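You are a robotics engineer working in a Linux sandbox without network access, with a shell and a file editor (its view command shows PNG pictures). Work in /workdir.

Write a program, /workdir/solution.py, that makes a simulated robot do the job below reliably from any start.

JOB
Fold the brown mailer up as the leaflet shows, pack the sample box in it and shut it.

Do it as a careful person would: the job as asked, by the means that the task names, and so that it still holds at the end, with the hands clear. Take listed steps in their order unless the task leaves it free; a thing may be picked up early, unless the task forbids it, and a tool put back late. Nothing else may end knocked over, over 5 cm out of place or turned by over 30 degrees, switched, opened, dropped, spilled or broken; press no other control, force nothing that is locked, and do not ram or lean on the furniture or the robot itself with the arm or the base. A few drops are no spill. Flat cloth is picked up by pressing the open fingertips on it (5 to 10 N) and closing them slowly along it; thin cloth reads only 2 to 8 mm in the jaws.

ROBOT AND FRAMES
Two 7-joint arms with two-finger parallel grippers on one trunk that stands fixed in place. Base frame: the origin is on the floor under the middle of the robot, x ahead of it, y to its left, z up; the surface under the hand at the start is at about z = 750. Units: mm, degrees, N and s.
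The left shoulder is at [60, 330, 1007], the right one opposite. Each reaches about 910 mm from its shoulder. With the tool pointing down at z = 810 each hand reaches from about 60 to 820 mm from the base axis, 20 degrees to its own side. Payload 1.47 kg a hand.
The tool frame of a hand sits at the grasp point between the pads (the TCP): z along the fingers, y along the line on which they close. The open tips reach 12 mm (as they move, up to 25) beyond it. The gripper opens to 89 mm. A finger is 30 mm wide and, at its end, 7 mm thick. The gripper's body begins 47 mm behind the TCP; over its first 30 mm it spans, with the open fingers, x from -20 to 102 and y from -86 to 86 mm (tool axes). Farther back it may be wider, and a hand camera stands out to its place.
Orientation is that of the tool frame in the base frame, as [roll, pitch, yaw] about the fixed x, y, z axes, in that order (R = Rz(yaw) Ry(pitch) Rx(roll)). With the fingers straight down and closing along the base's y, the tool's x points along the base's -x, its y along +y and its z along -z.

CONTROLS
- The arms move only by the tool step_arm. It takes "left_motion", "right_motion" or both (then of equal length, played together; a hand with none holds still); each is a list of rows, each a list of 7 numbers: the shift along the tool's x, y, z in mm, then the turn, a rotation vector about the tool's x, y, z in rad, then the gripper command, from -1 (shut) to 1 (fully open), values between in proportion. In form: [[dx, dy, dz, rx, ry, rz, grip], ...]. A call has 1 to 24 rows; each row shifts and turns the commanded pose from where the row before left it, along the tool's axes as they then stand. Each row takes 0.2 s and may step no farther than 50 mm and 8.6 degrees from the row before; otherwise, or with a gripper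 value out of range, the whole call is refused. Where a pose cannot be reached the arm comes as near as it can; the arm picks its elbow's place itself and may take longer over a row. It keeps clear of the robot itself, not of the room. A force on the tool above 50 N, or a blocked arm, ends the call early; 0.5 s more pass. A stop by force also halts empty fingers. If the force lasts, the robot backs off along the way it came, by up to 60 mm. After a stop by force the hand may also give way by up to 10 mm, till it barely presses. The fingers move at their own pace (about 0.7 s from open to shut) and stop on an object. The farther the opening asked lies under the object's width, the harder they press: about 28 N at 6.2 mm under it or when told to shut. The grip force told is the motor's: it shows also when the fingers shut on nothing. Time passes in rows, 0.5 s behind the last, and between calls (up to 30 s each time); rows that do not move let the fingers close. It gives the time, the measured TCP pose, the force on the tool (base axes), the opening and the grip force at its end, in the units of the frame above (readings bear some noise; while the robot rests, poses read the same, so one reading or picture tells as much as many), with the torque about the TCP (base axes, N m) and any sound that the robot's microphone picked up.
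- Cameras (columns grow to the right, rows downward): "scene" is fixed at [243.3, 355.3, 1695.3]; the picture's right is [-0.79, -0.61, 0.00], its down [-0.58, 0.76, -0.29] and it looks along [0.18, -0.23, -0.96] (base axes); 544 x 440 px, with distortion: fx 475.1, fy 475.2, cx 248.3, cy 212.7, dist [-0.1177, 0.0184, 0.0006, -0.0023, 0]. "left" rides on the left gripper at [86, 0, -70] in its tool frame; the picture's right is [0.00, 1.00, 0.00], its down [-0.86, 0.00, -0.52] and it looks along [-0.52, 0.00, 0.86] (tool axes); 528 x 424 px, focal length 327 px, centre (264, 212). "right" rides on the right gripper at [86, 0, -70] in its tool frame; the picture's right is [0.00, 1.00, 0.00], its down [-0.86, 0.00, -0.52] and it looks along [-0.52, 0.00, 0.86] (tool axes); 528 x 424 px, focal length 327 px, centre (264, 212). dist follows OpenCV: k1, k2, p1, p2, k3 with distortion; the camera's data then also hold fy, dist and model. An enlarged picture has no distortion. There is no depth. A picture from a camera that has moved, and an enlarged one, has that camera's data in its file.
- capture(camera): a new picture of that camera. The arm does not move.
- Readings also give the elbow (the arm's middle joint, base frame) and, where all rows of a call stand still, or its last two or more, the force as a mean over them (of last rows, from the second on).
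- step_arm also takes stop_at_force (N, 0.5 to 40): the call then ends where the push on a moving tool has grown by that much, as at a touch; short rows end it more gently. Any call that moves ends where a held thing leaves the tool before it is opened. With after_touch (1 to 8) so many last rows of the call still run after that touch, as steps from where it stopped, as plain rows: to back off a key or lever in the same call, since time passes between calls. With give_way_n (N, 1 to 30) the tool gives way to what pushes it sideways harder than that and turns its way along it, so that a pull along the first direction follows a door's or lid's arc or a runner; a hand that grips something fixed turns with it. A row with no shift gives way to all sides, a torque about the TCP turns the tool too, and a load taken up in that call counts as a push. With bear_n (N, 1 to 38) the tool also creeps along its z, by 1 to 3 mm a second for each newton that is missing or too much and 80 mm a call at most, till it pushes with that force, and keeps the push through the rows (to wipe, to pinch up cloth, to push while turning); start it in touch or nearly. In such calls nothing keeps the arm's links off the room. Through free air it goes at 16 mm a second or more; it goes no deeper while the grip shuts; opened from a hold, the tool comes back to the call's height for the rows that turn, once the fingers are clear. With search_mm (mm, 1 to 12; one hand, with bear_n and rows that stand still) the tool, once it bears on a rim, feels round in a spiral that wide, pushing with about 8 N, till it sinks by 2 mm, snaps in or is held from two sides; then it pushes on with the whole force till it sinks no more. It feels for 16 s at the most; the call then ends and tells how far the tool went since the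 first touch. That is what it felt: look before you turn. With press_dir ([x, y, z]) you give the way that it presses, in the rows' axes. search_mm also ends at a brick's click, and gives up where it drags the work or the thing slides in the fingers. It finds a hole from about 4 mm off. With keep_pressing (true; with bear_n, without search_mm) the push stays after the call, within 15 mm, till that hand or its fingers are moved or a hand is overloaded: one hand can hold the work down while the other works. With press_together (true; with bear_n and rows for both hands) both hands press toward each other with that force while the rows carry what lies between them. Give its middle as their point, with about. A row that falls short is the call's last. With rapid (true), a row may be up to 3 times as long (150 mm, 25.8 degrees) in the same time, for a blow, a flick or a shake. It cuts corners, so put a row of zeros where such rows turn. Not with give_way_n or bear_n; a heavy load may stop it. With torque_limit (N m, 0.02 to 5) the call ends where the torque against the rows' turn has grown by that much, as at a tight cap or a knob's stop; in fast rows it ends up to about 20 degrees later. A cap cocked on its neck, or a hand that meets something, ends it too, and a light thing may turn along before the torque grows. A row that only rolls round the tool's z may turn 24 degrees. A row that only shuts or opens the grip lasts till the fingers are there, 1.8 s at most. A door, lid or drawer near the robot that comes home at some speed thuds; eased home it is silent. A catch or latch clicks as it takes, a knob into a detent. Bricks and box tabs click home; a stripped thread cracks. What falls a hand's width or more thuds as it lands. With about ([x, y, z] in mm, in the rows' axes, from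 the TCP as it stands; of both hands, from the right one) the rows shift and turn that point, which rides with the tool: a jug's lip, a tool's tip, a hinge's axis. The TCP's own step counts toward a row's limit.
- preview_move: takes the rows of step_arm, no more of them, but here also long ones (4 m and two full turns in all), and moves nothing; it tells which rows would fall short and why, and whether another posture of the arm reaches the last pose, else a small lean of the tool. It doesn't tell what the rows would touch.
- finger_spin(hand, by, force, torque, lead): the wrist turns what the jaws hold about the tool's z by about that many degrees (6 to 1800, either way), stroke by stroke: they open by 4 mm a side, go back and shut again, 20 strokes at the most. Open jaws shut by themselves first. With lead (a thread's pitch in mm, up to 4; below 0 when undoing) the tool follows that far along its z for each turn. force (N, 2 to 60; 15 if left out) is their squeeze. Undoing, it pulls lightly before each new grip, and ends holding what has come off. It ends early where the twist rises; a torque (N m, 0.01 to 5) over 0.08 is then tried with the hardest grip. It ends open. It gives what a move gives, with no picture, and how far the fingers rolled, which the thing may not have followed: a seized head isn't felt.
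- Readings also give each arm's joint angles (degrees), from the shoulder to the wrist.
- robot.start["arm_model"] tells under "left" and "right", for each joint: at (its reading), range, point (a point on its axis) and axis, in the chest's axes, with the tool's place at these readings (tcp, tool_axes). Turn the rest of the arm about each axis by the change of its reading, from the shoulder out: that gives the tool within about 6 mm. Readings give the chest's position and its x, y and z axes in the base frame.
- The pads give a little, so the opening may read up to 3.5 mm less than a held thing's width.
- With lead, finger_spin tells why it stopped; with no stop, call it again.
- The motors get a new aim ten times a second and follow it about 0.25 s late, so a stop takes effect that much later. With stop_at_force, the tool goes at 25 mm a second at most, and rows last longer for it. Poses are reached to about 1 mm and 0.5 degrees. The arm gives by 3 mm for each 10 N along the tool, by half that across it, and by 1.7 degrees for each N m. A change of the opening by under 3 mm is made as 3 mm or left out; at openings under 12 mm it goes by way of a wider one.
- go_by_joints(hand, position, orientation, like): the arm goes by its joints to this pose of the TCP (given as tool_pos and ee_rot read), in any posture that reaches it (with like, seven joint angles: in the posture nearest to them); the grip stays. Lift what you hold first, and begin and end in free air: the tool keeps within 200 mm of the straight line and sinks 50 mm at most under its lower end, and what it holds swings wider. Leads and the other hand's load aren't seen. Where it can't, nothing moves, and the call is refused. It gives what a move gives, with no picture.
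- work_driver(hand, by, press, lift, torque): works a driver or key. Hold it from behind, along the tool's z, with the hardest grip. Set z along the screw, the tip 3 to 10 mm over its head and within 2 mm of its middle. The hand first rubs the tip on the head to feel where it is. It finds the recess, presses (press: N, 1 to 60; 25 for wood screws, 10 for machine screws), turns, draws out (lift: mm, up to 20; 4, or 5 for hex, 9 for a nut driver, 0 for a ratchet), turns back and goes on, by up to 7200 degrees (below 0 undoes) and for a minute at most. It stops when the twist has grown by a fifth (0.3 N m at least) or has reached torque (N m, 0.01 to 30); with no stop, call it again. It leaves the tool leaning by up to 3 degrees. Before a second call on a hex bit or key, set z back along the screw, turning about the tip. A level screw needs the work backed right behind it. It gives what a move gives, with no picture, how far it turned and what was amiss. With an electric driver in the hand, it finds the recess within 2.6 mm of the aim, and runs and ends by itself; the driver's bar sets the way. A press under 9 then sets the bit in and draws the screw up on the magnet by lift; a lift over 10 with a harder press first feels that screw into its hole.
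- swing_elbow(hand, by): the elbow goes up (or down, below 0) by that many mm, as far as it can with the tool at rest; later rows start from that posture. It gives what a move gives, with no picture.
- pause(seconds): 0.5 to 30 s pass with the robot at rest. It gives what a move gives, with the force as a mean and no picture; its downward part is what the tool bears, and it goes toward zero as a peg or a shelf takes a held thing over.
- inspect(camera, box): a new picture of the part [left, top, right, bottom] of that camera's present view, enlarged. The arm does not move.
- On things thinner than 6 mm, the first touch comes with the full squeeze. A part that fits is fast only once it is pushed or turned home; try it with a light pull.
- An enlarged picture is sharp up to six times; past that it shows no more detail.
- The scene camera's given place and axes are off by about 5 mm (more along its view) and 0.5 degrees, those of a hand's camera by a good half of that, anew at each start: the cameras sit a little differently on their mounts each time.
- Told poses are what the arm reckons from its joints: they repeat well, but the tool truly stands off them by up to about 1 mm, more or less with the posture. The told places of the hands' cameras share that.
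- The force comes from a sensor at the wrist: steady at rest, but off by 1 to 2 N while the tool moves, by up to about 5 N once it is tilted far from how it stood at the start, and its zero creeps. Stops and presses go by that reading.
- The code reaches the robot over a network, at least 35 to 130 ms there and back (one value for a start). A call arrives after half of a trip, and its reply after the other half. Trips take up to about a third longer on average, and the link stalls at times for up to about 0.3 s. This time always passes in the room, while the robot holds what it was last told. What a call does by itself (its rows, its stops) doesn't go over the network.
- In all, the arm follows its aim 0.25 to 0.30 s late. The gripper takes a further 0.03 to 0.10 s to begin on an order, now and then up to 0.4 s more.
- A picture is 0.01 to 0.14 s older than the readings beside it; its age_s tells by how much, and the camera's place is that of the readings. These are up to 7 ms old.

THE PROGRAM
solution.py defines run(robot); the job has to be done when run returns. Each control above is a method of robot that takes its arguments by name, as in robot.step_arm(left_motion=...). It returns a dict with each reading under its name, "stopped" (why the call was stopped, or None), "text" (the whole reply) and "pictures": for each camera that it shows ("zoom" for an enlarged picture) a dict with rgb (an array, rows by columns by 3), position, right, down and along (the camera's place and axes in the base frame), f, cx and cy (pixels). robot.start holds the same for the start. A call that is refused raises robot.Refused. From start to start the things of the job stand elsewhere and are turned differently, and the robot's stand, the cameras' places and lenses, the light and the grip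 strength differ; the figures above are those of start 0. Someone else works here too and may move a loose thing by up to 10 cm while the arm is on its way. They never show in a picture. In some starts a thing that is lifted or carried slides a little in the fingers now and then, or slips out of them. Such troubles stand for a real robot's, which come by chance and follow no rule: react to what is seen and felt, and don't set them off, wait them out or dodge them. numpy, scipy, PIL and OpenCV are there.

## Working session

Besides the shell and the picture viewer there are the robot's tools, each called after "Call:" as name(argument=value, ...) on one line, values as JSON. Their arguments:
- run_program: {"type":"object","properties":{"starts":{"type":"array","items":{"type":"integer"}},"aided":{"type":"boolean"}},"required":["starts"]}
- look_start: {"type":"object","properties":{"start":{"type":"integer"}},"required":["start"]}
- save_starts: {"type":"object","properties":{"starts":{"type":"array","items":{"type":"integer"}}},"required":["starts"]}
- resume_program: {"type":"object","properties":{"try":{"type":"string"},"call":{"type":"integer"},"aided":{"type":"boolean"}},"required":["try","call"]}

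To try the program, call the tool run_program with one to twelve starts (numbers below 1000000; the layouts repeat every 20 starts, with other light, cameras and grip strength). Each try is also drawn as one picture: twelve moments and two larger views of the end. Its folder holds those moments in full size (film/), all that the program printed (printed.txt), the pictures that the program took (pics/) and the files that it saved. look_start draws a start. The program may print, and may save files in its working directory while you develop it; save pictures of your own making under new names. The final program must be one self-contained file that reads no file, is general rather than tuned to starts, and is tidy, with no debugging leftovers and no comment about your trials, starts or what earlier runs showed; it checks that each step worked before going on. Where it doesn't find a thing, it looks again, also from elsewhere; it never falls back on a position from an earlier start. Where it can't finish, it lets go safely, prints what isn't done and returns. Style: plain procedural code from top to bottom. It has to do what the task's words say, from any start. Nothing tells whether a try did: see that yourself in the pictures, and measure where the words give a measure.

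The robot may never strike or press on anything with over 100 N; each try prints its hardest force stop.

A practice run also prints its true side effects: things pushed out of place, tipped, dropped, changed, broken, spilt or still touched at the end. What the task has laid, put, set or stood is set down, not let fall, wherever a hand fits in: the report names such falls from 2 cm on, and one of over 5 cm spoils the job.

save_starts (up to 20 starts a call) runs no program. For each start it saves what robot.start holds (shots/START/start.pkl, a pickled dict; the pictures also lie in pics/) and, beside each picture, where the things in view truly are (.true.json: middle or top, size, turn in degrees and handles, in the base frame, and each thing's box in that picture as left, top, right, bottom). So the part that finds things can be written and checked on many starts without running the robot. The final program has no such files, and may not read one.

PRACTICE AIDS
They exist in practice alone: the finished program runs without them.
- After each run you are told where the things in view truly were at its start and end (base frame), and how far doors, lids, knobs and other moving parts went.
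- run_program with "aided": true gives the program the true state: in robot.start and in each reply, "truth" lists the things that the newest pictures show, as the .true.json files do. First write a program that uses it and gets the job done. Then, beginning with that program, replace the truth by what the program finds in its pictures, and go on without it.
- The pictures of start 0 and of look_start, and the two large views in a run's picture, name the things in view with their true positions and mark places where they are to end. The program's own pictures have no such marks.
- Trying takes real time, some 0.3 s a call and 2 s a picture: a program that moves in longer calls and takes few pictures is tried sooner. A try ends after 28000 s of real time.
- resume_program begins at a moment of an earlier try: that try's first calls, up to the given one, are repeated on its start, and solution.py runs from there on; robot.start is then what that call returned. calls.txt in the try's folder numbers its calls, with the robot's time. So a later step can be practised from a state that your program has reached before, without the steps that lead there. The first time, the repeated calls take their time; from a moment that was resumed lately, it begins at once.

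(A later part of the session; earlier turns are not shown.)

```bash
cd /workdir; ls; wc -l src/*.py dev/aid.py
```

```text
__pycache__
bak
dev
pics
runs
shots
solution.py
src
start0
tab.py
  340 src/a_core.py
  280 src/b_see.py
  181 src/b_tplace.py
  231 src/c_fold.py
   94 src/d_lid.py
   70 src/e_main.py
   57 dev/aid.py
 1253 total
```

```bash
cd /workdir; cat src/a_core.py
```

```text
import re

import cv2
import numpy as np
from scipy.optimize import least_squares
from scipy.spatial.transform import Rotation

HAND = {1: "left", -1: "right"}
CARD = 2.8
robot = None
arm_model = {}
last = {}      # the newest readings
aim = {}       # side -> commanded (position, rotation, opening)
holding = {}   # side -> (force at rest, force to press with), while that hand holds the mailer down
sounds = []    # all that the microphone has picked up
seen = []      # the pictures of the latest look at the mailer
mailer = {}    # the middle of its base (x, y, z), its yaw, the angle of each crease, and each hand camera's six errors


class Trouble(Exception):
    """A step that did not work."""


# ---------------------------------------------------------------- geometry

def vec(*values):
    return np.array(values, float)


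def unit(v):
    return v / np.linalg.norm(v)


def cos(degrees):
    return np.cos(np.radians(degrees))


def sin(degrees):
    return np.sin(np.radians(degrees))


def turn(axis, degrees):
    return Rotation.from_euler(axis, degrees, degrees=True).as_matrix()


def wrap(degrees):
    return (degrees + 180) % 360 - 180


def tip(opening):
    """How far the fingertips stand beyond the TCP."""
    return np.sqrt(55 ** 2 - (opening / 2 - 8.9) ** 2) - 30.04


def leaning(forward, left, camera=180):
    """A tool that points down, its body leaning by these angles, its camera at this bearing."""
    z = -unit(vec(sin(forward) / cos(forward), sin(left) / cos(left), 1))
    x = vec(cos(camera), sin(camera), 0)
    x = unit(x - z * (x @ z))
    return np.column_stack([x, np.cross(z, x), z])


def placed(point, rotation, opening, x=0.0, y=0.0):
    """The waypoint that brings the spot (x, y) of the fingertips' plane to a point of the base frame."""
    return point - rotation @ vec(x, y, tip(opening)), rotation, opening


def origin():
    return vec(mailer["x"], mailer["y"], mailer["z"])


def on_mailer(point, rotation, opening, x=0.0, y=0.0):
    """As placed, with point and rotation in the mailer's frame."""
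    frame = turn("z", mailer["yaw"])
    return placed(origin() + frame @ np.asarray(point, float), frame @ rotation, opening, x, y)


def in_mailer(point):
    return turn("z", mailer["yaw"]).T @ (point - origin())


# ---------------------------------------------------------------- moving

def noted(reply):
    if "left_tool_pos" in reply:
        last.clear()
        last.update(reply)
    sounds.extend(re.findall(r"\w+", " ".join(re.findall(r"heard: (.*)", reply.get("text", "")))))
    return reply


def measured(side):
    hand = HAND[side]
    return vec(*last[hand + "_tool_pos"]), Rotation.from_euler("xyz", last[hand + "_ee_rot"], degrees=True).as_matrix()


def fingertip(side, x=0.0, y=0.0):
    position, rotation = measured(side)
    return position + rotation @ vec(x, y, tip(aim[side][2]))


def force(side):
    return vec(*last.get(HAND[side] + "_mean force", last[HAND[side] + "_wrist_force"]))


def width(side):
    return last[HAND[side] + "_width"]


def resync(side):
    aim[side] = (*measured(side), aim[side][2])


def wait(seconds):
    for _ in range(int(np.ceil(seconds / 30))):
        noted(robot.pause(seconds=min(seconds, 30)))


def split(start, waypoints, mm, degrees):
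    """Poses, one for each row, that lead through the waypoints."""
    poses = []
    for end in waypoints:
        swing = Rotation.from_matrix(start[1].T @ end[1]).as_rotvec()
        count = int(np.ceil(max(np.linalg.norm(end[0] - start[0]) / mm, np.degrees(np.linalg.norm(swing)) / degrees, 1) - 1e-6))
        for part in np.arange(1, count + 1) / count:
            poses.append((start[0] + part * (end[0] - start[0]),
                          start[1] @ Rotation.from_rotvec(part * swing).as_matrix(),
                          start[2] + part * (end[2] - start[2])))
        start = end
    return poses


def rows(start, poses):
    result = []
    for pose in poses:
        shift = start[1].T @ (pose[0] - start[0])
        swing = Rotation.from_matrix(start[1].T @ pose[1]).as_rotvec()
        result.append([float(value) for value in (*shift, *swing, np.clip(pose[2] / 44.35 - 1, -1, 1))])
        start = pose
    return result


def go(side, *waypoints, mm=30, degrees=8, rest=0, **options):
    """Move one hand through the waypoints. Tells whether it stopped at the force that the options ask for."""
    poses = split(aim[side], waypoints, mm, degrees)
    poses += poses[-1:] * rest
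    while poses:
        reply = noted(robot.step_arm(**{HAND[side] + "_motion": rows(aim[side], poses[:24])}, **options))
        stopped = reply["stopped"]
        if not stopped and "out of reach" not in reply["text"]:
            aim[side] = poses[:24][-1]
            poses = poses[24:]
            continue
        row = re.search(r"row (\d+)", stopped or reply["text"])
        done = min(int(row.group(1)), len(poses)) if row else 1
        aim[side] = (*measured(side), poses[done - 1][2])
        trace("stop", stopped or [l for l in reply["text"].split("\n") if "out of reach" in l])
        if not stopped:
            raise Trouble(f"the {HAND[side]} hand cannot reach its pose")
        if "as much as was asked" not in stopped and "left the tool" not in stopped:
            raise Trouble(f"the {HAND[side]} hand ran into something")
        if -side in holding:    # any stop makes the other hand give way
            wait(1)
            press(-side)
        if "as much as was asked" in stopped:
            return True
        poses = split(aim[side], poses[done:done + 1], mm, degrees) + poses[done + 1:]
    return False


def go_together(poses, **options):
    """Move the hands through their poses, one for each row."""
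    for first in range(0, max(map(len, poses.values())), 24):
        reply = noted(robot.step_arm(**{HAND[side] + "_motion": rows(aim[side], poses[side][first:first + 24]) for side in poses}, **options))
        if reply["stopped"] or "out of reach" in reply["text"]:
            trace("stop", reply["stopped"] or [l for l in reply["text"].split("\n") if "out of reach" in l])
            for side in poses:
                resync(side)
            raise Trouble("the hands cannot move together")
        aim.update({side: poses[side][first:first + 24][-1] for side in poses})


def shifted(side, shift, opening=None):
    position, rotation, now = aim[side]
    return position + np.asarray(shift, float), rotation, now if opening is None else opening


def insist(side, waypoint):
    """Go to a waypoint against a springy load, making up for what the arm gives."""
    at_rest = force(side)
    go(side, waypoint, mm=6, rest=2)
    for _ in range(4):
        missing = waypoint[0] - measured(side)[0]
        if np.linalg.norm(missing) < 1 or np.linalg.norm(force(side) - at_rest) > 20:
            return
        go(side, shifted(side, missing), mm=3, rest=2)


def set_opening(side, opening):
    go(side, shifted(side, (0, 0, 0), opening), rest=3)


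def kinematics(side, joints):
    """The tool's position and rotation at these joint angles, and how they change with each angle."""
    model = arm_model[HAND[side]]
    shift, rotation, points, axes = vec(*last["chest position"]), np.array(last["chest axes"]).T, [], []
    for point, axis, change in zip(np.array(model["point"]), np.array(model["axis"]), np.radians(joints - model["at"])):
        points.append(shift + rotation @ point)
        axes.append(rotation @ axis)
        step = cv2.Rodrigues(axis * change)[0]
        shift, rotation = shift + rotation @ (point - step @ point), rotation @ step
    position = shift + rotation @ model["tcp"]
    rates = np.hstack([np.cross(axes, position - points) / 1000, axes]).T
    return position, rotation @ np.array(model["tool_axes"]).T, rates


def solve(side, joints, pose, tries):
    """The joint angles next to the given ones that reach a pose, or None."""
    for _ in range(tries):
        position, rotation, rates = kinematics(side, joints)
        error = np.r_[(pose[0] - position) / 1000, Rotation.from_matrix(pose[1] @ rotation.T).as_rotvec()]
        if np.abs(error).max() < 1e-3:
            return joints
        step = np.degrees(rates.T @ np.linalg.solve(rates @ rates.T + 1e-4 * np.eye(6), error))
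        joints = joints + step * min(1, 20 / np.abs(step).max())
    return None


def posture_for(side, path):
    """The cost and the joint angles of the posture from which the arm follows a path most easily."""
    low, high = np.array(arm_model[HAND[side]]["range"]).T
    poses = split(path[0], path[1:], 40, 10)
    best = np.inf, None
    bearing = np.degrees(np.arctan2(330 - side * path[0][0][1], path[0][0][0]))
    for swivel in (0, 20, 40, 60, 80, 100):
        first = solve(side, vec(bearing + swivel, -15 - swivel / 2, -swivel, 120, -swivel / 2, 70, -90), path[0], 60)
        if first is None:
            continue
        first[6] = wrap(first[6])
        track = [first]
        for pose in poses:
            track.append(solve(side, track[-1], pose, 8))
            if track[-1] is None:
                break
        else:
            margin = min((track - low).min(), (high - track).min())
            cost = 3 * max(20 - margin, 0) + 0.1 * np.abs(np.diff(track, axis=0)).sum() + 0.2 * abs(swivel - 40)
            if margin > 0 and cost < best[0]:
                best = cost, first
    return best


def overhead(side, waypoint):
    """The same pose, higher than anything of the job, and drawn in where the arm would be at full stretch."""
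    position, rotation, opening = waypoint
    stretch = (position - 300 * rotation[:, 2])[:2] - vec(60, 330 * side)
    drawn_in = position[:2] - unit(stretch) * max(np.linalg.norm(stretch) - 630, 0)
    return vec(*drawn_in, max(position[2], mailer["z"] + 285)), rotation, opening


def travel(side, *path):
    """Go by the joints, high above the table, to the start of a path, in a posture that suits all of the path."""
    position, rotation, opening = overhead(side, path[0])
    _, posture = posture_for(side, [overhead(side, path[0]), *path])
    if posture is None:
        raise Trouble(f"the {HAND[side]} hand cannot reach its work")
    if aim[side][0][2] < position[2] - 5:
        go(side, overhead(side, aim[side]), mm=45)
    angles = Rotation.from_matrix(rotation).as_euler("xyz", degrees=True)
    if np.linalg.norm(position - aim[side][0]) > 1 or not np.allclose(rotation, aim[side][1], atol=0.01):
        try:
            noted(robot.go_by_joints(hand=HAND[side], position=position.tolist(), orientation=angles.tolist(), like=posture.tolist()))
        except robot.Refused as refusal:
            raise Trouble(f"the {HAND[side]} hand finds no way to its work: {refusal}")
    aim[side] = position, rotation, aim[side][2]
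    if opening != aim[side][2]:
        set_opening(side, opening)


def drawn_back(waypoint, back=0, up=0):
    position, rotation, opening = waypoint
    return position - back * rotation[:, 2] + vec(0, 0, up), rotation, opening


def approach(side, path, back=0, up=0):
    """Come to the start of a path from this far back along the fingers, or from above, feeling for anything in the way."""
    travel(side, drawn_back(path[0], back, up), *path)
    go(side, drawn_back(path[0], back, up))
    if go(side, path[0], mm=5, rest=2, stop_at_force=7):
        raise Trouble(f"something is in the way of the {HAND[side]} hand")


def touch_down(side, depth=10):
    """Lower the hand till it feels the surface."""
    if not go(side, shifted(side, (0, 0, -depth)), mm=0.5, stop_at_force=3):
        raise Trouble(f"the {HAND[side]} hand finds no surface under it")


def press(side):
    """Bring a holding hand to its force."""
    at_rest, wanted = holding[side]
    for _ in range(12):
        felt = force(side) - at_rest
        step = (felt - vec(0, 0, wanted)) / vec(2.2, 2.2, 3.6)
        if np.abs(step).max() < 1.1 and felt[2] > 0.75 * wanted:
            return
        touching = felt[2] > 1.5
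        go(side, shifted(side, step if touching else (0, 0, step[2])), mm=2 if touching else 0.8, rest=2)
    raise Trouble(f"the {HAND[side]} hand cannot hold the mailer down")


def hold(side, u, v, forward, outward, newtons=26, height=CARD, opening=0):
    """Hold the mailer down with the fingertips' lowest corner."""
    rotation = leaning(forward, side * outward)
    across = -opening / 2 if opening else 7 * side
    approach(side, [on_mailer((u, v, height + 3), rotation, opening, 15 * np.sign(-forward), across)], up=60)
    holding[side] = force(side), newtons
    press(side)


def let_go(side):
    holding.pop(side, None)
    go(side, shifted(side, (0, 0, 12)), mm=4)
    go(side, shifted(side, (0, 0, 100)))


def recover(trouble):
    """Tell what went wrong and draw the hands back, the working one first."""
    print("Trouble:", trouble)
    trace("recover", trouble)
    for side in sorted(HAND, key=lambda side: side in holding):
        holding.pop(side, None)
        if aim[side][0][2] < mailer["z"] + 250:
            try:
                if last[HAND[side] + "_gripper_force"] > 5 and width(side) > 2:
                    set_opening(side, min(width(side) + 15, 88))
                go(side, shifted(side, -25 * aim[side][1][:, 2]), mm=5)
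                go(side, shifted(side, -70 * aim[side][1][:, 2]), mm=15)
            except Trouble as further:
                print("Trouble:", further)
```

```bash
cd /workdir; cat src/c_fold.py
```

```text
# ---------------------------------------------------------------- folding

def edge_pose(flap, lead, lift, out, height, lean):
    """Both fingers' narrow sides at a flap's edge, one of them `lead` ahead of the other and `lift` above it."""
    outward = vec(cos(flap["bearing"]), sin(flap["bearing"]), 0)
    along = np.cross(vec(0, 0, 1), outward)
    span = flap["opening"] + 7
    across = unit(along * np.sqrt(span ** 2 - lead ** 2 - lift ** 2) - outward * lead + vec(0, 0, lift))
    z = -outward * sin(lean) - vec(0, 0, cos(lean))
    z = unit(z - across * (z @ across))
    x = np.cross(across, z)
    x *= np.sign(x @ vec(cos(flap["camera"]), sin(flap["camera"]), 0))
    point = outward * (flap["hinge"] + out) + along * flap["aside"] + vec(0, 0, flap["table"] + height)
    return on_mailer(point, np.column_stack([x, np.cross(z, x), z]), flap["opening"], -15 * np.sign(x @ outward))


def on_arc(flap, angle, radius, lean, below=0.0):
    """The fingers' tips on a flap's outer face, this far from its crease, when it stands at this angle."""
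    out = radius * cos(angle) + CARD / 2 * sin(angle) - below * sin(lean)
    height = radius * sin(angle) + CARD / 2 * (1 - cos(angle)) - below * cos(lean)
    return edge_pose(flap, 0, 0, out, height, lean)


def get_under(side, flap, holder, rest_of_path=()):
    """Get the fingers under a flat flap: one lifts its edge by friction, the other takes it over from lower down."""
    edge, bite = flap["length"], flap["bite"]
    outward = vec(cos(flap["bearing"]), sin(flap["bearing"]), 0)
    flap["table"] = 0.0
    approach(side, [edge_pose(flap, 3, -1, edge + 9, 4, -2), *rest_of_path], up=60)
    touch_down(side)
    hold(-side, *holder)
    x = -15 * np.sign(aim[side][1][:, 0] @ turn("z", mailer["yaw"]) @ outward)
    flap["table"] = in_mailer(fingertip(side, x))[2] - 0.7
    at_rest = force(side)
    go(side, edge_pose(flap, 3, -1, edge + 1.5 - bite, 0.5, -2), mm=2, rest=2)
    found = in_mailer(fingertip(side, x)) @ outward - 1.2 - flap["hinge"] - edge
    trace("push", flap["table"], found, force(side) - at_rest)
    go(side, edge_pose(flap, 3, 7, edge + 1 - bite, 4.5, -2),
       edge_pose(flap, -2.5, 7, edge + 1 - bite, 4.5, -2),
       edge_pose(flap, -2.5, 0, edge + 1 - bite, 1, -2),
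       edge_pose(flap, 0, 0, edge - bite, 1, -2), mm=2, degrees=3, rest=2)
    trace("under", force(side) - at_rest)


def crease_back_wall():
    """Break the back wall's crease by raising the base, so that the lid afterwards stands off the table."""
    flap = dict(bearing=180, hinge=-56.5, length=166.2, aside=50, opening=60, camera=180, bite=6.0)
    get_under(-1, flap, (98, 45, 15, 20))
    for angle, radius in ((4, 161), (8, 162), (15, 163), (25, 165), (35, 166), (45, 166)):
        go(-1, on_arc(flap, angle, radius, -2, min(angle, 10)), mm=8, rest=2)
        trace(angle)
    for angle in (35, 25, 15):
        go(-1, on_arc(flap, angle, 166, -2, 12), mm=8, rest=2)
        trace(angle)
    go(-1, shifted(-1, (-15, 0, 0)), shifted(-1, (-15, 0, 100)))
    let_go(1)
    trace("creased")


def fold_front_wall():
    flap = dict(bearing=180, hinge=56.5, length=53.2, aside=50, opening=60, camera=180, bite=6.5)
    get_under(-1, flap, (22, 45, 0, 30))
    go(-1, *[on_arc(flap, angle, radius, -2, 6) for angle, radius in ((15, 47), (25, 46), (35, 46), (50, 47), (70, 49))], mm=6, rest=2)
    trace("70")
    go(-1, *[on_arc(flap, angle, 44, 0) for angle in range(90, 141, 10)], mm=8, rest=2)
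    insist(-1, on_arc(flap, 155, 44, 0))
    wait(25)
    trace("over")
    go(-1, *[on_arc(flap, angle, 44, 0) for angle in range(150, 79, -10)], mm=8)
    go(-1, shifted(-1, (-10, 0, 0)), shifted(-1, (-10, 0, 100)))
    let_go(1)


def against(point, normal, rotation, opening=0):
    """The fingertips' foremost corner on a face of the mailer, given by a point and its outward normal."""
    local = rotation.T @ normal
    return on_mailer(point, rotation, opening, -15 * np.sign(local[0]), -(opening / 2 + 7) * np.sign(local[1]))


def behind_lid(angle, radius, v, forward, left):
    normal = vec(sin(angle), 0, -cos(angle))
    point = vec(56.5, v, CARD / 2) + radius * vec(cos(angle), 0, sin(angle)) + CARD / 2 * normal
    return against(point, normal, leaning(forward, left))


def raise_back_wall():
    """Raise the back wall half way, by the lid."""
    keys = ((4, 186, -125, 0, -50), (4, 186, -68, 0, -50), (20, 182, -66, 0, -52), (45, 178, -62, 0, -55), (70, 180, -58, 5, -55), (90, 180, -55, 15, -50))
    path = [behind_lid(*key) for key in keys]
    hold(1, -15, 45, -15, 30)
    approach(-1, path, up=60)
    go(-1, *path[1:], mm=15)
    wait(5)
    go(-1, *path[-2:1:-1], behind_lid(20, 182, -135, 0, -52), mm=15)
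    trace("raised")
    let_go(1)


def fold_back_wall():
    """Fold the back wall so far over that it springs back to upright."""
    keys = ((14, 184, -135, 0, -52), (14, 184, -66, 0, -52), (45, 178, -62, 0, -55), (70, 180, -58, 5, -55), (90, 180, -55, 15, -50),
            (105, 160, -45, 25, -38), (120, 110, -35, 25, -22), (132, 44, -30, 24, -10), (140, 44, -30, 15, 0), (150, 44, -30, 15, 0))
    path = [behind_lid(*key) for key in keys]
    hold(1, 0, 180, 0, 15)
    approach(-1, path, up=60)
    go(-1, *path[1:-1], mm=15)
    insist(-1, path[-1])
    wait(25)
    trace("held")
    go(-1, *path[-2:2:-1], behind_lid(65, 190, -120, 5, -55), mm=15)
    let_go(1)


def behind_ear(side, end, angle, radius, forward, outward, hinge=(57.5, 94.5, 6)):
    """Shut fingers, low down, on the outer face of an ear (end: -1 front, 1 back) that is folded by this angle."""
    normal = vec(end * cos(angle), side * sin(angle), 0)
    point = vec(hinge[0] * end, hinge[1] * side, 0) + radius * vec(-end * sin(angle), side * cos(angle), 0) + CARD / 2 * normal
    position, rotation, opening = against(point, normal, leaning(forward, side * outward))
    lowest = min((position + rotation @ vec(x, y, tip(0)))[2] for x in (-15, 15) for y in (-7, 7))
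    return position + vec(0, 0, mailer["z"] + hinge[2] - lowest), rotation, opening


def fold_ear(side, end):
    if end > 0:
        keys = ((-45, 45, 0, 42), (0, 40, 0, 40), (50, 40, -12, 35), (75, 40, -20, 25), (90, 40, -24, 18), (125, 40, -22, 8), (162, 42, -22, 0))
    else:
        keys = ((-45, 42, -5, 10), (0, 40, -5, 10), (45, 42, -5, 10), (75, 48, 0, 10), (105, 28, 0, 5), (125, 33, 0, 0), (140, 40, 0, 0), (162, 42, 2, 0))
    path = [behind_ear(side, end, *key) for key in keys]
    clear = path[0][0] + turn("z", mailer["yaw"]) @ vec(25 * end, 0, 0), *path[0][1:]
    approach(side, [clear, *path], back=110)
    go(side, *path, mm=8, rest=2)
    trace("ear in")
    wait(10)
    go(side, *path[-2:2:-1], mm=8)
    go(side, drawn_back(path[3], 110), mm=20)


def fold_ears(side):
    hold(-side, 0, -180 * side, 0, 15)
    if mailer[HAND[side] + " back ear"] < 60:
        fold_ear(side, 1)
    fold_ear(side, -1)
    let_go(-side)


def before_lid(angle):
    normal = vec(-sin(angle), 0, cos(angle))
    return against(vec(56.5, -40, CARD / 2) + 185 * vec(cos(angle), 0, sin(angle)) + CARD / 2 * normal, normal, leaning(-25, -10))


def set_walls():
    """Ease the front wall upright, and the back wall to just short of it, so that the sides pass the ears and the wings."""
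    back = mailer["back wall"]
    hold(1, 0, 180, 0, 15)
    for start, end in ([on_mailer((u, -40, 35), leaning(0, 0), 0, -15) for u in (-85, -56)],
                       (behind_lid(back - 8, 185, -40, 0, -10), behind_lid(88, 185, -40, 0, -10)) if back < 87.5 else (before_lid(back + 8), before_lid(88))):
        approach(-1, [start, end], up=50)
        go(-1, end, mm=6, rest=3)
        trace("nudge")
        go(-1, start, mm=6)
    let_go(1)
    mailer["front wall"] = 90


def over_side(side, angle, radius, lean):
    """Shut fingers on the inner wall, bent over the upright outer wall by this angle."""
    normal = vec(0, side * cos(angle), sin(angle))
    point = vec(-20, 96 * side, 57) + radius * vec(0, -side * sin(angle), cos(angle)) + 3 * normal
    return against(point + vec(7, 0, 0), normal + vec(-1e-3, 0, 0), leaning(0, side * lean, -90 * side))


def astride(side, v, z, lean, opening):
    """Open fingers across a side wall, the outer one's tip at (v, z)."""
    return on_mailer((-18, side * v, z), leaning(0, side * lean), opening, 0, side * opening / 2)


def raise_side(side):
    flap = dict(bearing=90 * side, hinge=98, length=114.7, aside=0, opening=53, camera=-90 * side, bite=4.0)
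    flap["table"] = 0
    get_under(side, flap, (-32, -15 * side, -3, 20), [on_arc(flap, 30, 113, 38), over_side(side, 30, 48, 30), over_side(side, 110, 36, 32)])
    for key in ((4, 111, 0, 7), (8, 112, 15, 10), (15, 113, 30, 12), (30, 113, 38, 15), (50, 100, 38, 0)):
        go(side, on_arc(flap, *key[:2], *key[2:]), mm=5, degrees=4)
    flap.update(opening=0, aside=20 * side)
    for key in ((65, 85, 35), (80, 80, 30), (92, 85, 30)):
        go(side, on_arc(flap, *key), mm=8)
    go(side, *[over_side(side, *key) for key in ((5, 46, 30), (30, 48, 30), (55, 48, 30), (70, 24, 32), (90, 34, 32), (110, 36, 32))], mm=8, rest=2)
    trace("prefold")
    wait(15)
    go(side, *[over_side(side, *key) for key in ((90, 34, 32), (70, 24, 32), (55, 48, 30), (30, 48, 30), (0, 48, 30))], mm=8)
    go(side, shifted(side, (0, 50 * side, 10)), mm=8)
    trace("raised")


def roll_side(side):
    """Turn the inner wall down over the ears, lifting it at the end so that its tabs pass over the base."""
    keys = ((128, 25, 55, 85), (100, 32, 55, 80), (100, 35, 45, 60), (100, 32, 30, 48), (100, 25, 15, 42), (100, 14, 5, 36), (100, 8, 0, 30))
    path = [astride(side, *key) for key in keys]
    approach(side, path, back=70)
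    go(side, *path[1:], mm=5, degrees=4, rest=2)
    trace("rolled", width(side))
    go(side, astride(side, 100, 12, 0, 24), astride(side, 99.5, 24, 0, 12), mm=1.5)


def press_tabs(side):
    """Pinch the double wall and bear down on it, which drives the tabs into their slots; then press its top level."""
    go(side, astride(side, 95, 24, 0, 0), mm=1.5, rest=3)
    trace("pinched", width(side))
    go(side, astride(side, 95, 11, 0, 0), mm=1, rest=3)
    trace("pushed")
    go(side, astride(side, 95, 15, 0, 0), astride(side, 110, 15, 0, 30), rest=3)
    trace("open")
    top = lambda z: on_mailer((-18, 94.7 * side, z), leaning(0, 0), 0)
    go(side, astride(side, 110, 70, 0, 30), mm=15)
    go(side, top(70), rest=3)
    go(side, top(59), mm=4)
    go(side, top(47), mm=1, rest=2)
    trace("top")
    go(side, top(70), mm=4)


def close_side(side):
    """Raise a side, roll it over the ears and lock it."""
    if mailer[HAND[side] + " outer wall"] < 80:
        raise_side(side)
    else:
        hold(-side, -32, -15 * side, -3, 20)
    roll_side(side)
    let_go(-side)
    press_tabs(side)
```

```bash
cd /workdir; cat src/b_see.py
```

```text
# ---------------------------------------------------------------- the mailer's shape

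def list_panels():
    """name -> (parent, a point of its crease, the axis that it folds up about, the corners of its two faces)."""
    mirrored = lambda outline, side=-1: [(u, side * v) for u, v in outline]
    whole = lambda half: half + mirrored(half)
    ear = [(3.3, 94.5), (3.3, 143.7), (7.3, 147.7), (35.5, 147.7), (49.5, 123), (51, 94.5)]
    panels = {"base": (None, (56.5, 0), (0, 1), whole([(-56.5, 98), (56.5, 98)])),
              "front wall": ("base", (-56.5, 0), (0, 1), whole([(-109.7, 95.5), (-56.5, 95.5)])),
              "back wall": (None, (56.5, 0), (0, -1), whole([(56.5, 95.5), (110, 95.5)])),
              "lid": ("back wall", (110, 0), (0, -1), whole([(110, 88), (219.5, 88)])),
              "tuck flap": ("lid", (219.5, 0), (0, -1), whole([(219.5, 82.8), (245, 82.8), (260, 76), (266.7, 60)]))}
    for side, hand in HAND.items():
        for name, parent, crease, outline in (
                ("front ear", "front wall", 94.5, [(-56.5 - u, v) for u, v in ear]),
                ("back ear", "back wall", 94.5, [(56.5 + u, v) for u, v in ear]),
                ("outer wall", "base", 98, [(u, v) for u in (-58.2, 58.2) for v in (98, 151.5)]),
                ("wall top", hand + " outer wall", 151.5, [(u, v) for u in (-54.2, 54.2) for v in (151.5, 158)]),
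                ("inner wall", hand + " wall top", 158, [(-54, 158), (54, 158), (-51, 209.7), (51, 209.7), (-41, 212.7), (41, 212.7)]),
                ("wing", "lid", 87, [(112.5, 87), (114, 93), (124, 109), (137, 120), (159, 131.3), (198, 131.3), (213, 87)])):
            panels[f"{hand} {name}"] = parent, (0, side * crease), (side, 0), mirrored(outline, side)
    return {name: (parent, vec(*crease, CARD / 2), vec(*axis, 0), np.array([(u, v, z) for u, v in outline for z in (0, CARD)]))
            for name, (parent, crease, axis, outline) in panels.items()}


PANELS = list_panels()
PANEL_ENDS = np.cumsum([len(panel[3]) for panel in PANELS.values()])


def corners(state):
    """Where the corners of all panels are in the base frame."""
    frames, points = {None: (vec(state["x"], state["y"], state["z"]), turn("z", state["yaw"]))}, []
    for name, (parent, crease, axis, outline) in PANELS.items():
        shift, rotation = frames[parent]
        fold = cv2.Rodrigues(axis * np.radians(state[name]))[0]
        frames[name] = shift + rotation @ (crease - fold @ crease), rotation @ fold
        points.append(frames[name][0] + outline @ frames[name][1].T)
    return np.vstack(points)


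# ---------------------------------------------------------------- seeing

TABLE_COLOUR = vec(82, 109, 98)


def picture(side):
    """A hand camera's picture, its pixels sorted by colour."""
    view = dict(noted(robot.capture(camera=HAND[side]))["pictures"][HAND[side]], side=side)
    return sorted_by_colour(view)


def sorted_by_colour(view):
    rgb = cv2.GaussianBlur(view["rgb"].astype(np.float32), (0, 0), 0.8)
    greenish = rgb[rgb[..., 1] > rgb[..., 0] + 8]
    gains = (TABLE_COLOUR / np.median(greenish, axis=0)) ** 0.7 if len(greenish) > 5000 else np.ones(3)
    red, green, blue = cv2.split(np.minimum(rgb * gains / gains.min(), 255))
    total = red + green + blue + 1
    view["warmth"] = red - blue
    view["card"] = red - blue > np.where(green > 245, 22, np.maximum(0.095 * total, 16))    # overexposed card is pale
    view["blue"] = (blue - green > 0.07 * total) & (blue - green > 18)
    view["table"] = (green - red > 0.025 * total) & (green - red > 6) & ~view["blue"]
    view["white"] = ~(view["card"] | view["blue"] | view["table"]) & (total > 420)
    return view


def project(view, points, state):
    """The columns and rows at which a view shows points, allowing for how its camera sits on the mount."""
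    error = vec(*[state.get((view["side"], axis), 0) for axis in range(6)])
    axes = np.column_stack([view["right"], view["down"], view["along"]])
    local = ((points - view["position"]) @ axes - error[:3]) @ cv2.Rodrigues(np.radians(error[3:]))[0]
    return local[..., :2] / np.maximum(local[..., 2:], 1) * view["f"] + vec(view["cx"], view["cy"]) - 0.5


def sampled(image, pixels):
    pixels = pixels.astype(np.float32)
    return cv2.remap(image.astype(np.float32), pixels[..., 0], pixels[..., 1], cv2.INTER_LINEAR)


def silhouette(view, pixels):
    """The picture's area that the panels cover, and the numbers of the corners round each panel."""
    mask, rims = np.zeros(view["card"].shape, np.uint8), []
    for numbers in np.split(np.arange(len(pixels)), PANEL_ENDS[:-1]):
        rims.append(numbers[cv2.convexHull(pixels[numbers].astype(np.float32), returnPoints=False)[:, 0]])
        cv2.fillConvexPoly(mask, np.round(pixels[rims[-1]] * 16).astype(np.int32), 1, shift=4)
    return mask, rims


def overlap(views, state):
    """How many more card pixels than others lie where the mailer would be in this state."""
    points, count = corners(state), 0
    for view in views:
        mask = silhouette(view, project(view, points, state))[0] > 0
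        count += np.count_nonzero(mask & view["card"]) - np.count_nonzero(mask & (view["table"] | view["white"]))
    return count


def search(views, creases):
    """Roughly match the mailer's place and these creases to the pictures; in doubt keep what is expected."""
    expected = dict(mailer)
    doubt = lambda state: sum(abs(state[name] - expected[name]) for name in creases)
    merit = lambda state: overlap(views, state) - 2 * doubt(state)
    for step in (16, 8, 4):
        for _ in range(12):
            nearby = [{**mailer, key: mailer[key] + sign * size} for key, size in (("x", step), ("y", step), ("yaw", step / 3)) for sign in (-1, 1)]
            best = max([mailer, *nearby], key=merit)
            if best is mailer:
                break
            mailer.update(best)
        for name in creases:
            angles = range(-46, 91 if name == "lid" else 131, 8) if step > 4 else mailer[name] + vec(-6, -3, 3, 6)
            mailer.update(max([mailer, *[{**mailer, name: angle} for angle in angles]], key=merit))


def edge_marks(view, reach):
    """Spots on the mailer's expected outline (two corners, the part between them, the normal) and the edges next to them."""
    pixels = project(view, corners(mailer), mailer)
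    mask, rims = silhouette(view, pixels)
    spots = [(first, second, part) for rim in rims for first, second in zip(rim, np.roll(rim, -1))
             for length in [np.linalg.norm(pixels[second] - pixels[first])] for part in np.arange(3, min(length, 600) - 2.5, 4) / length]
    first, second, part = [np.array(column) for column in zip(*spots)]
    along = pixels[second] - pixels[first]
    spot = pixels[first] + part[:, None] * along
    normal = along[:, ::-1] * vec(1, -1) / np.linalg.norm(along, axis=1)[:, None]
    offsets = np.arange(-reach, reach + 0.1, 0.25)
    line = spot[:, None] + offsets[:, None] * normal[:, None]
    beside = lambda image, shift: sampled(image, line + shift * normal[:, None])
    drop = beside(view["warmth"], -1) - beside(view["warmth"], 1)
    drop *= (beside(view["card"], -2.5) > 0.5) & (beside(view["table"] | view["white"], 2.5) > 0.5)
    best = np.argmax(drop * (1 - 0.4 * np.abs(offsets) / reach), axis=1)
    outer = sampled(mask, spot[:, None] + vec(2, 4)[:, None] * normal[:, None]).max(axis=1) < 0.5
    keep = outer & (drop.max(axis=1) > 12) & (np.abs(offsets[best]) < reach)
    return first[keep], second[keep], part[keep, None], normal[keep], line[np.arange(len(best)), best][keep]


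def adjust(views, spreads):
    """Fit the values named in spreads to the edges in the pictures. Tells how many edge spots then agree."""
    expected, spread = vec(*[mailer.get(key, 0) for key in spreads]), vec(*spreads.values())

    def errors(values):
        state = {**mailer, **dict(zip(spreads, values))}
        points, result = corners(state), [(values - expected) / spread]
        for view, (first, second, part, normal, edge) in zip(views, marks):
            pixels = project(view, points, state)
            result.append((((1 - part) * pixels[first] + part * pixels[second] - edge) * normal).sum(axis=1))
        return np.concatenate(result)

    values = expected
    for reach in (12, 8, 5, 3, 3):
        marks = [edge_marks(view, reach) for view in views]
        values = least_squares(errors, values, loss="cauchy", f_scale=reach / 4, max_nfev=8).x
        mailer.update(zip(spreads, values))
    return np.count_nonzero(np.abs(errors(values)[len(values):]) < 1)


MAP = np.stack(np.meshgrid(np.arange(0, 1000, 4.0), np.arange(-800, 800, 4.0), indexing="ij"), axis=-1)


def mapped(views, colour, height=0):
    """Which cells of the map show a colour, on a level above the table."""
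    points = np.dstack([MAP, np.full(MAP.shape[:2], mailer["z"] + height)])
    return np.any([sampled(view[colour], project(view, points, mailer)) > 0.5 for view in views], axis=0)


def find_blank(views):
    """Find the flat blank anywhere on the table."""
    evidence = np.where(mapped(views, "table"), -1, mapped(views, "card")).astype(np.float32)
    best = -np.inf, None
    for yaw in range(-180, 180, 4):
        cells = corners({**mailer, "x": 320, "y": 320, "yaw": yaw})[:, 1::-1] / 4
        inside = np.zeros((161, 161), np.float32)
        for outline in np.split(np.round(cells).astype(np.int32), PANEL_ENDS[:-1]):
            cv2.fillConvexPoly(inside, cv2.convexHull(outline), 1)
        pattern = 2 * inside - cv2.dilate(inside, np.ones((17, 17)))
        match = cv2.filter2D(evidence, -1, pattern / np.abs(pattern).sum(), borderType=cv2.BORDER_CONSTANT)
        if match.max() > best[0]:
            best = match.max(), dict(zip("xy", MAP.reshape(-1, 2)[match.argmax()]), yaw=yaw)
    trace("blank", *best)
    if best[0] < 0.6:
        return False
    mailer.update(best[1])
    return adjust(views, {"x": 10, "y": 10, "yaw": 5}) > 100


def find_sample(views, near=None, floor=0):
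    """The middle and the bearing of the blue and white sample box, or None."""
    found = []
    for view in views:
        blue = mapped([view], "blue", floor + 16)
        count, labels = cv2.connectedComponents((blue | mapped([view], "white", floor + 16)).astype(np.uint8))
        for label in range(1, count):
            cells = MAP[labels == label].astype(np.float32)
            if len(cells) < 100 or cv2.contourArea(cv2.convexHull(cells)) < 4500 or not 0.05 < blue[labels == label].mean() < 0.85:
                continue
            middle, (length, depth), bearing = cv2.minAreaRect(cells)
            if length < depth:
                length, depth, bearing = depth, length, bearing + 90
            if 100 < length < 140 and 42 < depth < 80 and (near is None or np.linalg.norm(middle - near) < 150):
                found.append((length + 2 * depth, vec(*middle), bearing))
    trace("samples", found)
    return min(found, key=lambda option: option[0])[1:] if found else None


def looking(eye, target, bearing):
    """The waypoint from which a hand's camera looks at a target, the picture's top toward this bearing."""
    along = unit(target - eye)
    up = vec(cos(bearing), sin(bearing), 0)
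    up = unit(up - along * (up @ along))
    x, z = unit(0.86 * up - 0.52 * along), unit(0.52 * up + 0.86 * along)
    rotation = np.column_stack([x, np.cross(z, x), z])
    return eye - rotation @ vec(86, 0, -70), rotation, 88


def survey(attempt=0):
    """Pictures of the whole table; each further attempt is from other places."""
    ahead, aside = ((0, 0), (110, 60), (0, 170))[attempt % 3]
    for side in sorted(HAND, key=lambda side: -side * aim[side][0][1]):
        y = side * (210 + aside)
        travel(side, looking(vec(250 + ahead, y, mailer["z"] + 480), vec(420 + ahead, y, mailer["z"]), 180 + 15 * side))
    wait(0.5)
    return [picture(side) for side in HAND]


def stand_back(side, attempt=0):
    """Bring a hand to where it is out of the way and sees the mailer."""
    eye = origin() + vec(-130, 230 * side, 380) + attempt * vec(50, 20 * side, 30)
    travel(side, looking(eye, origin() + vec(25, 0, 40), 180 + 20 * side))


def stand_low(side, attempt=0):
    """Bring a hand to where it sees the mailer from the side, so that the lid shows against the table."""
    eye = origin() + vec(-50, 300 * side, 200) + attempt * vec(30, 10 * side, 20)
    waypoint = looking(eye, origin() + vec(0, 60 * side, 20), 90 * side)
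    travel(side, waypoint)
    go(side, waypoint)


def calibrate():
    """Find how the hand cameras sit on their mounts, by looking at the flat blank from several sides."""
    middle, views = origin() + vec(45, 0, 0), []
    stand_back(1)
    stand_back(-1)
    for side in HAND:
        for eye, bearing in ((vec(0, 230 * side, 390), 90 * side), (vec(-30, 40 * side, 430), -90 * side)):
            travel(side, looking(middle + eye, middle, bearing))
            wait(0.5)
            views.append(picture(side))
        stand_back(side)
        wait(0.5)
        views.append(picture(side))
    mounts = {(side, axis): 3 if axis < 3 else 0.4 for side in HAND for axis in range(6)}
    keep(views)
    if adjust(views, {"x": 10, "y": 10, "yaw": 5, **mounts}) < 400:
        raise Trouble("the pictures of the blank do not agree")
    adjust(views[2::3], mounts)
    trace("calibrated", vec(*[mailer[key] for key in mounts]))


def fit(views, creases):
    search(views, creases)
    return adjust(views, {"x": 10, "y": 10, "yaw": 5, **dict.fromkeys(creases, 10)})


def look(expected, stand=stand_back):
    """Find anew the mailer's place and some of its creases, given the angles that these should have now."""
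    before = {**mailer, **expected}
    for attempt in range(3):
        for side in HAND:
            stand(side, attempt)
        wait(0.5)
        seen[:] = [picture(side) for side in HAND]
        keep(seen, expected)
        mailer.update(before)
        count = fit(seen, expected)
        compare(count)
        if count > 80:
            return
        mailer.update(before)
    raise Trouble("the mailer is not to be seen")
```

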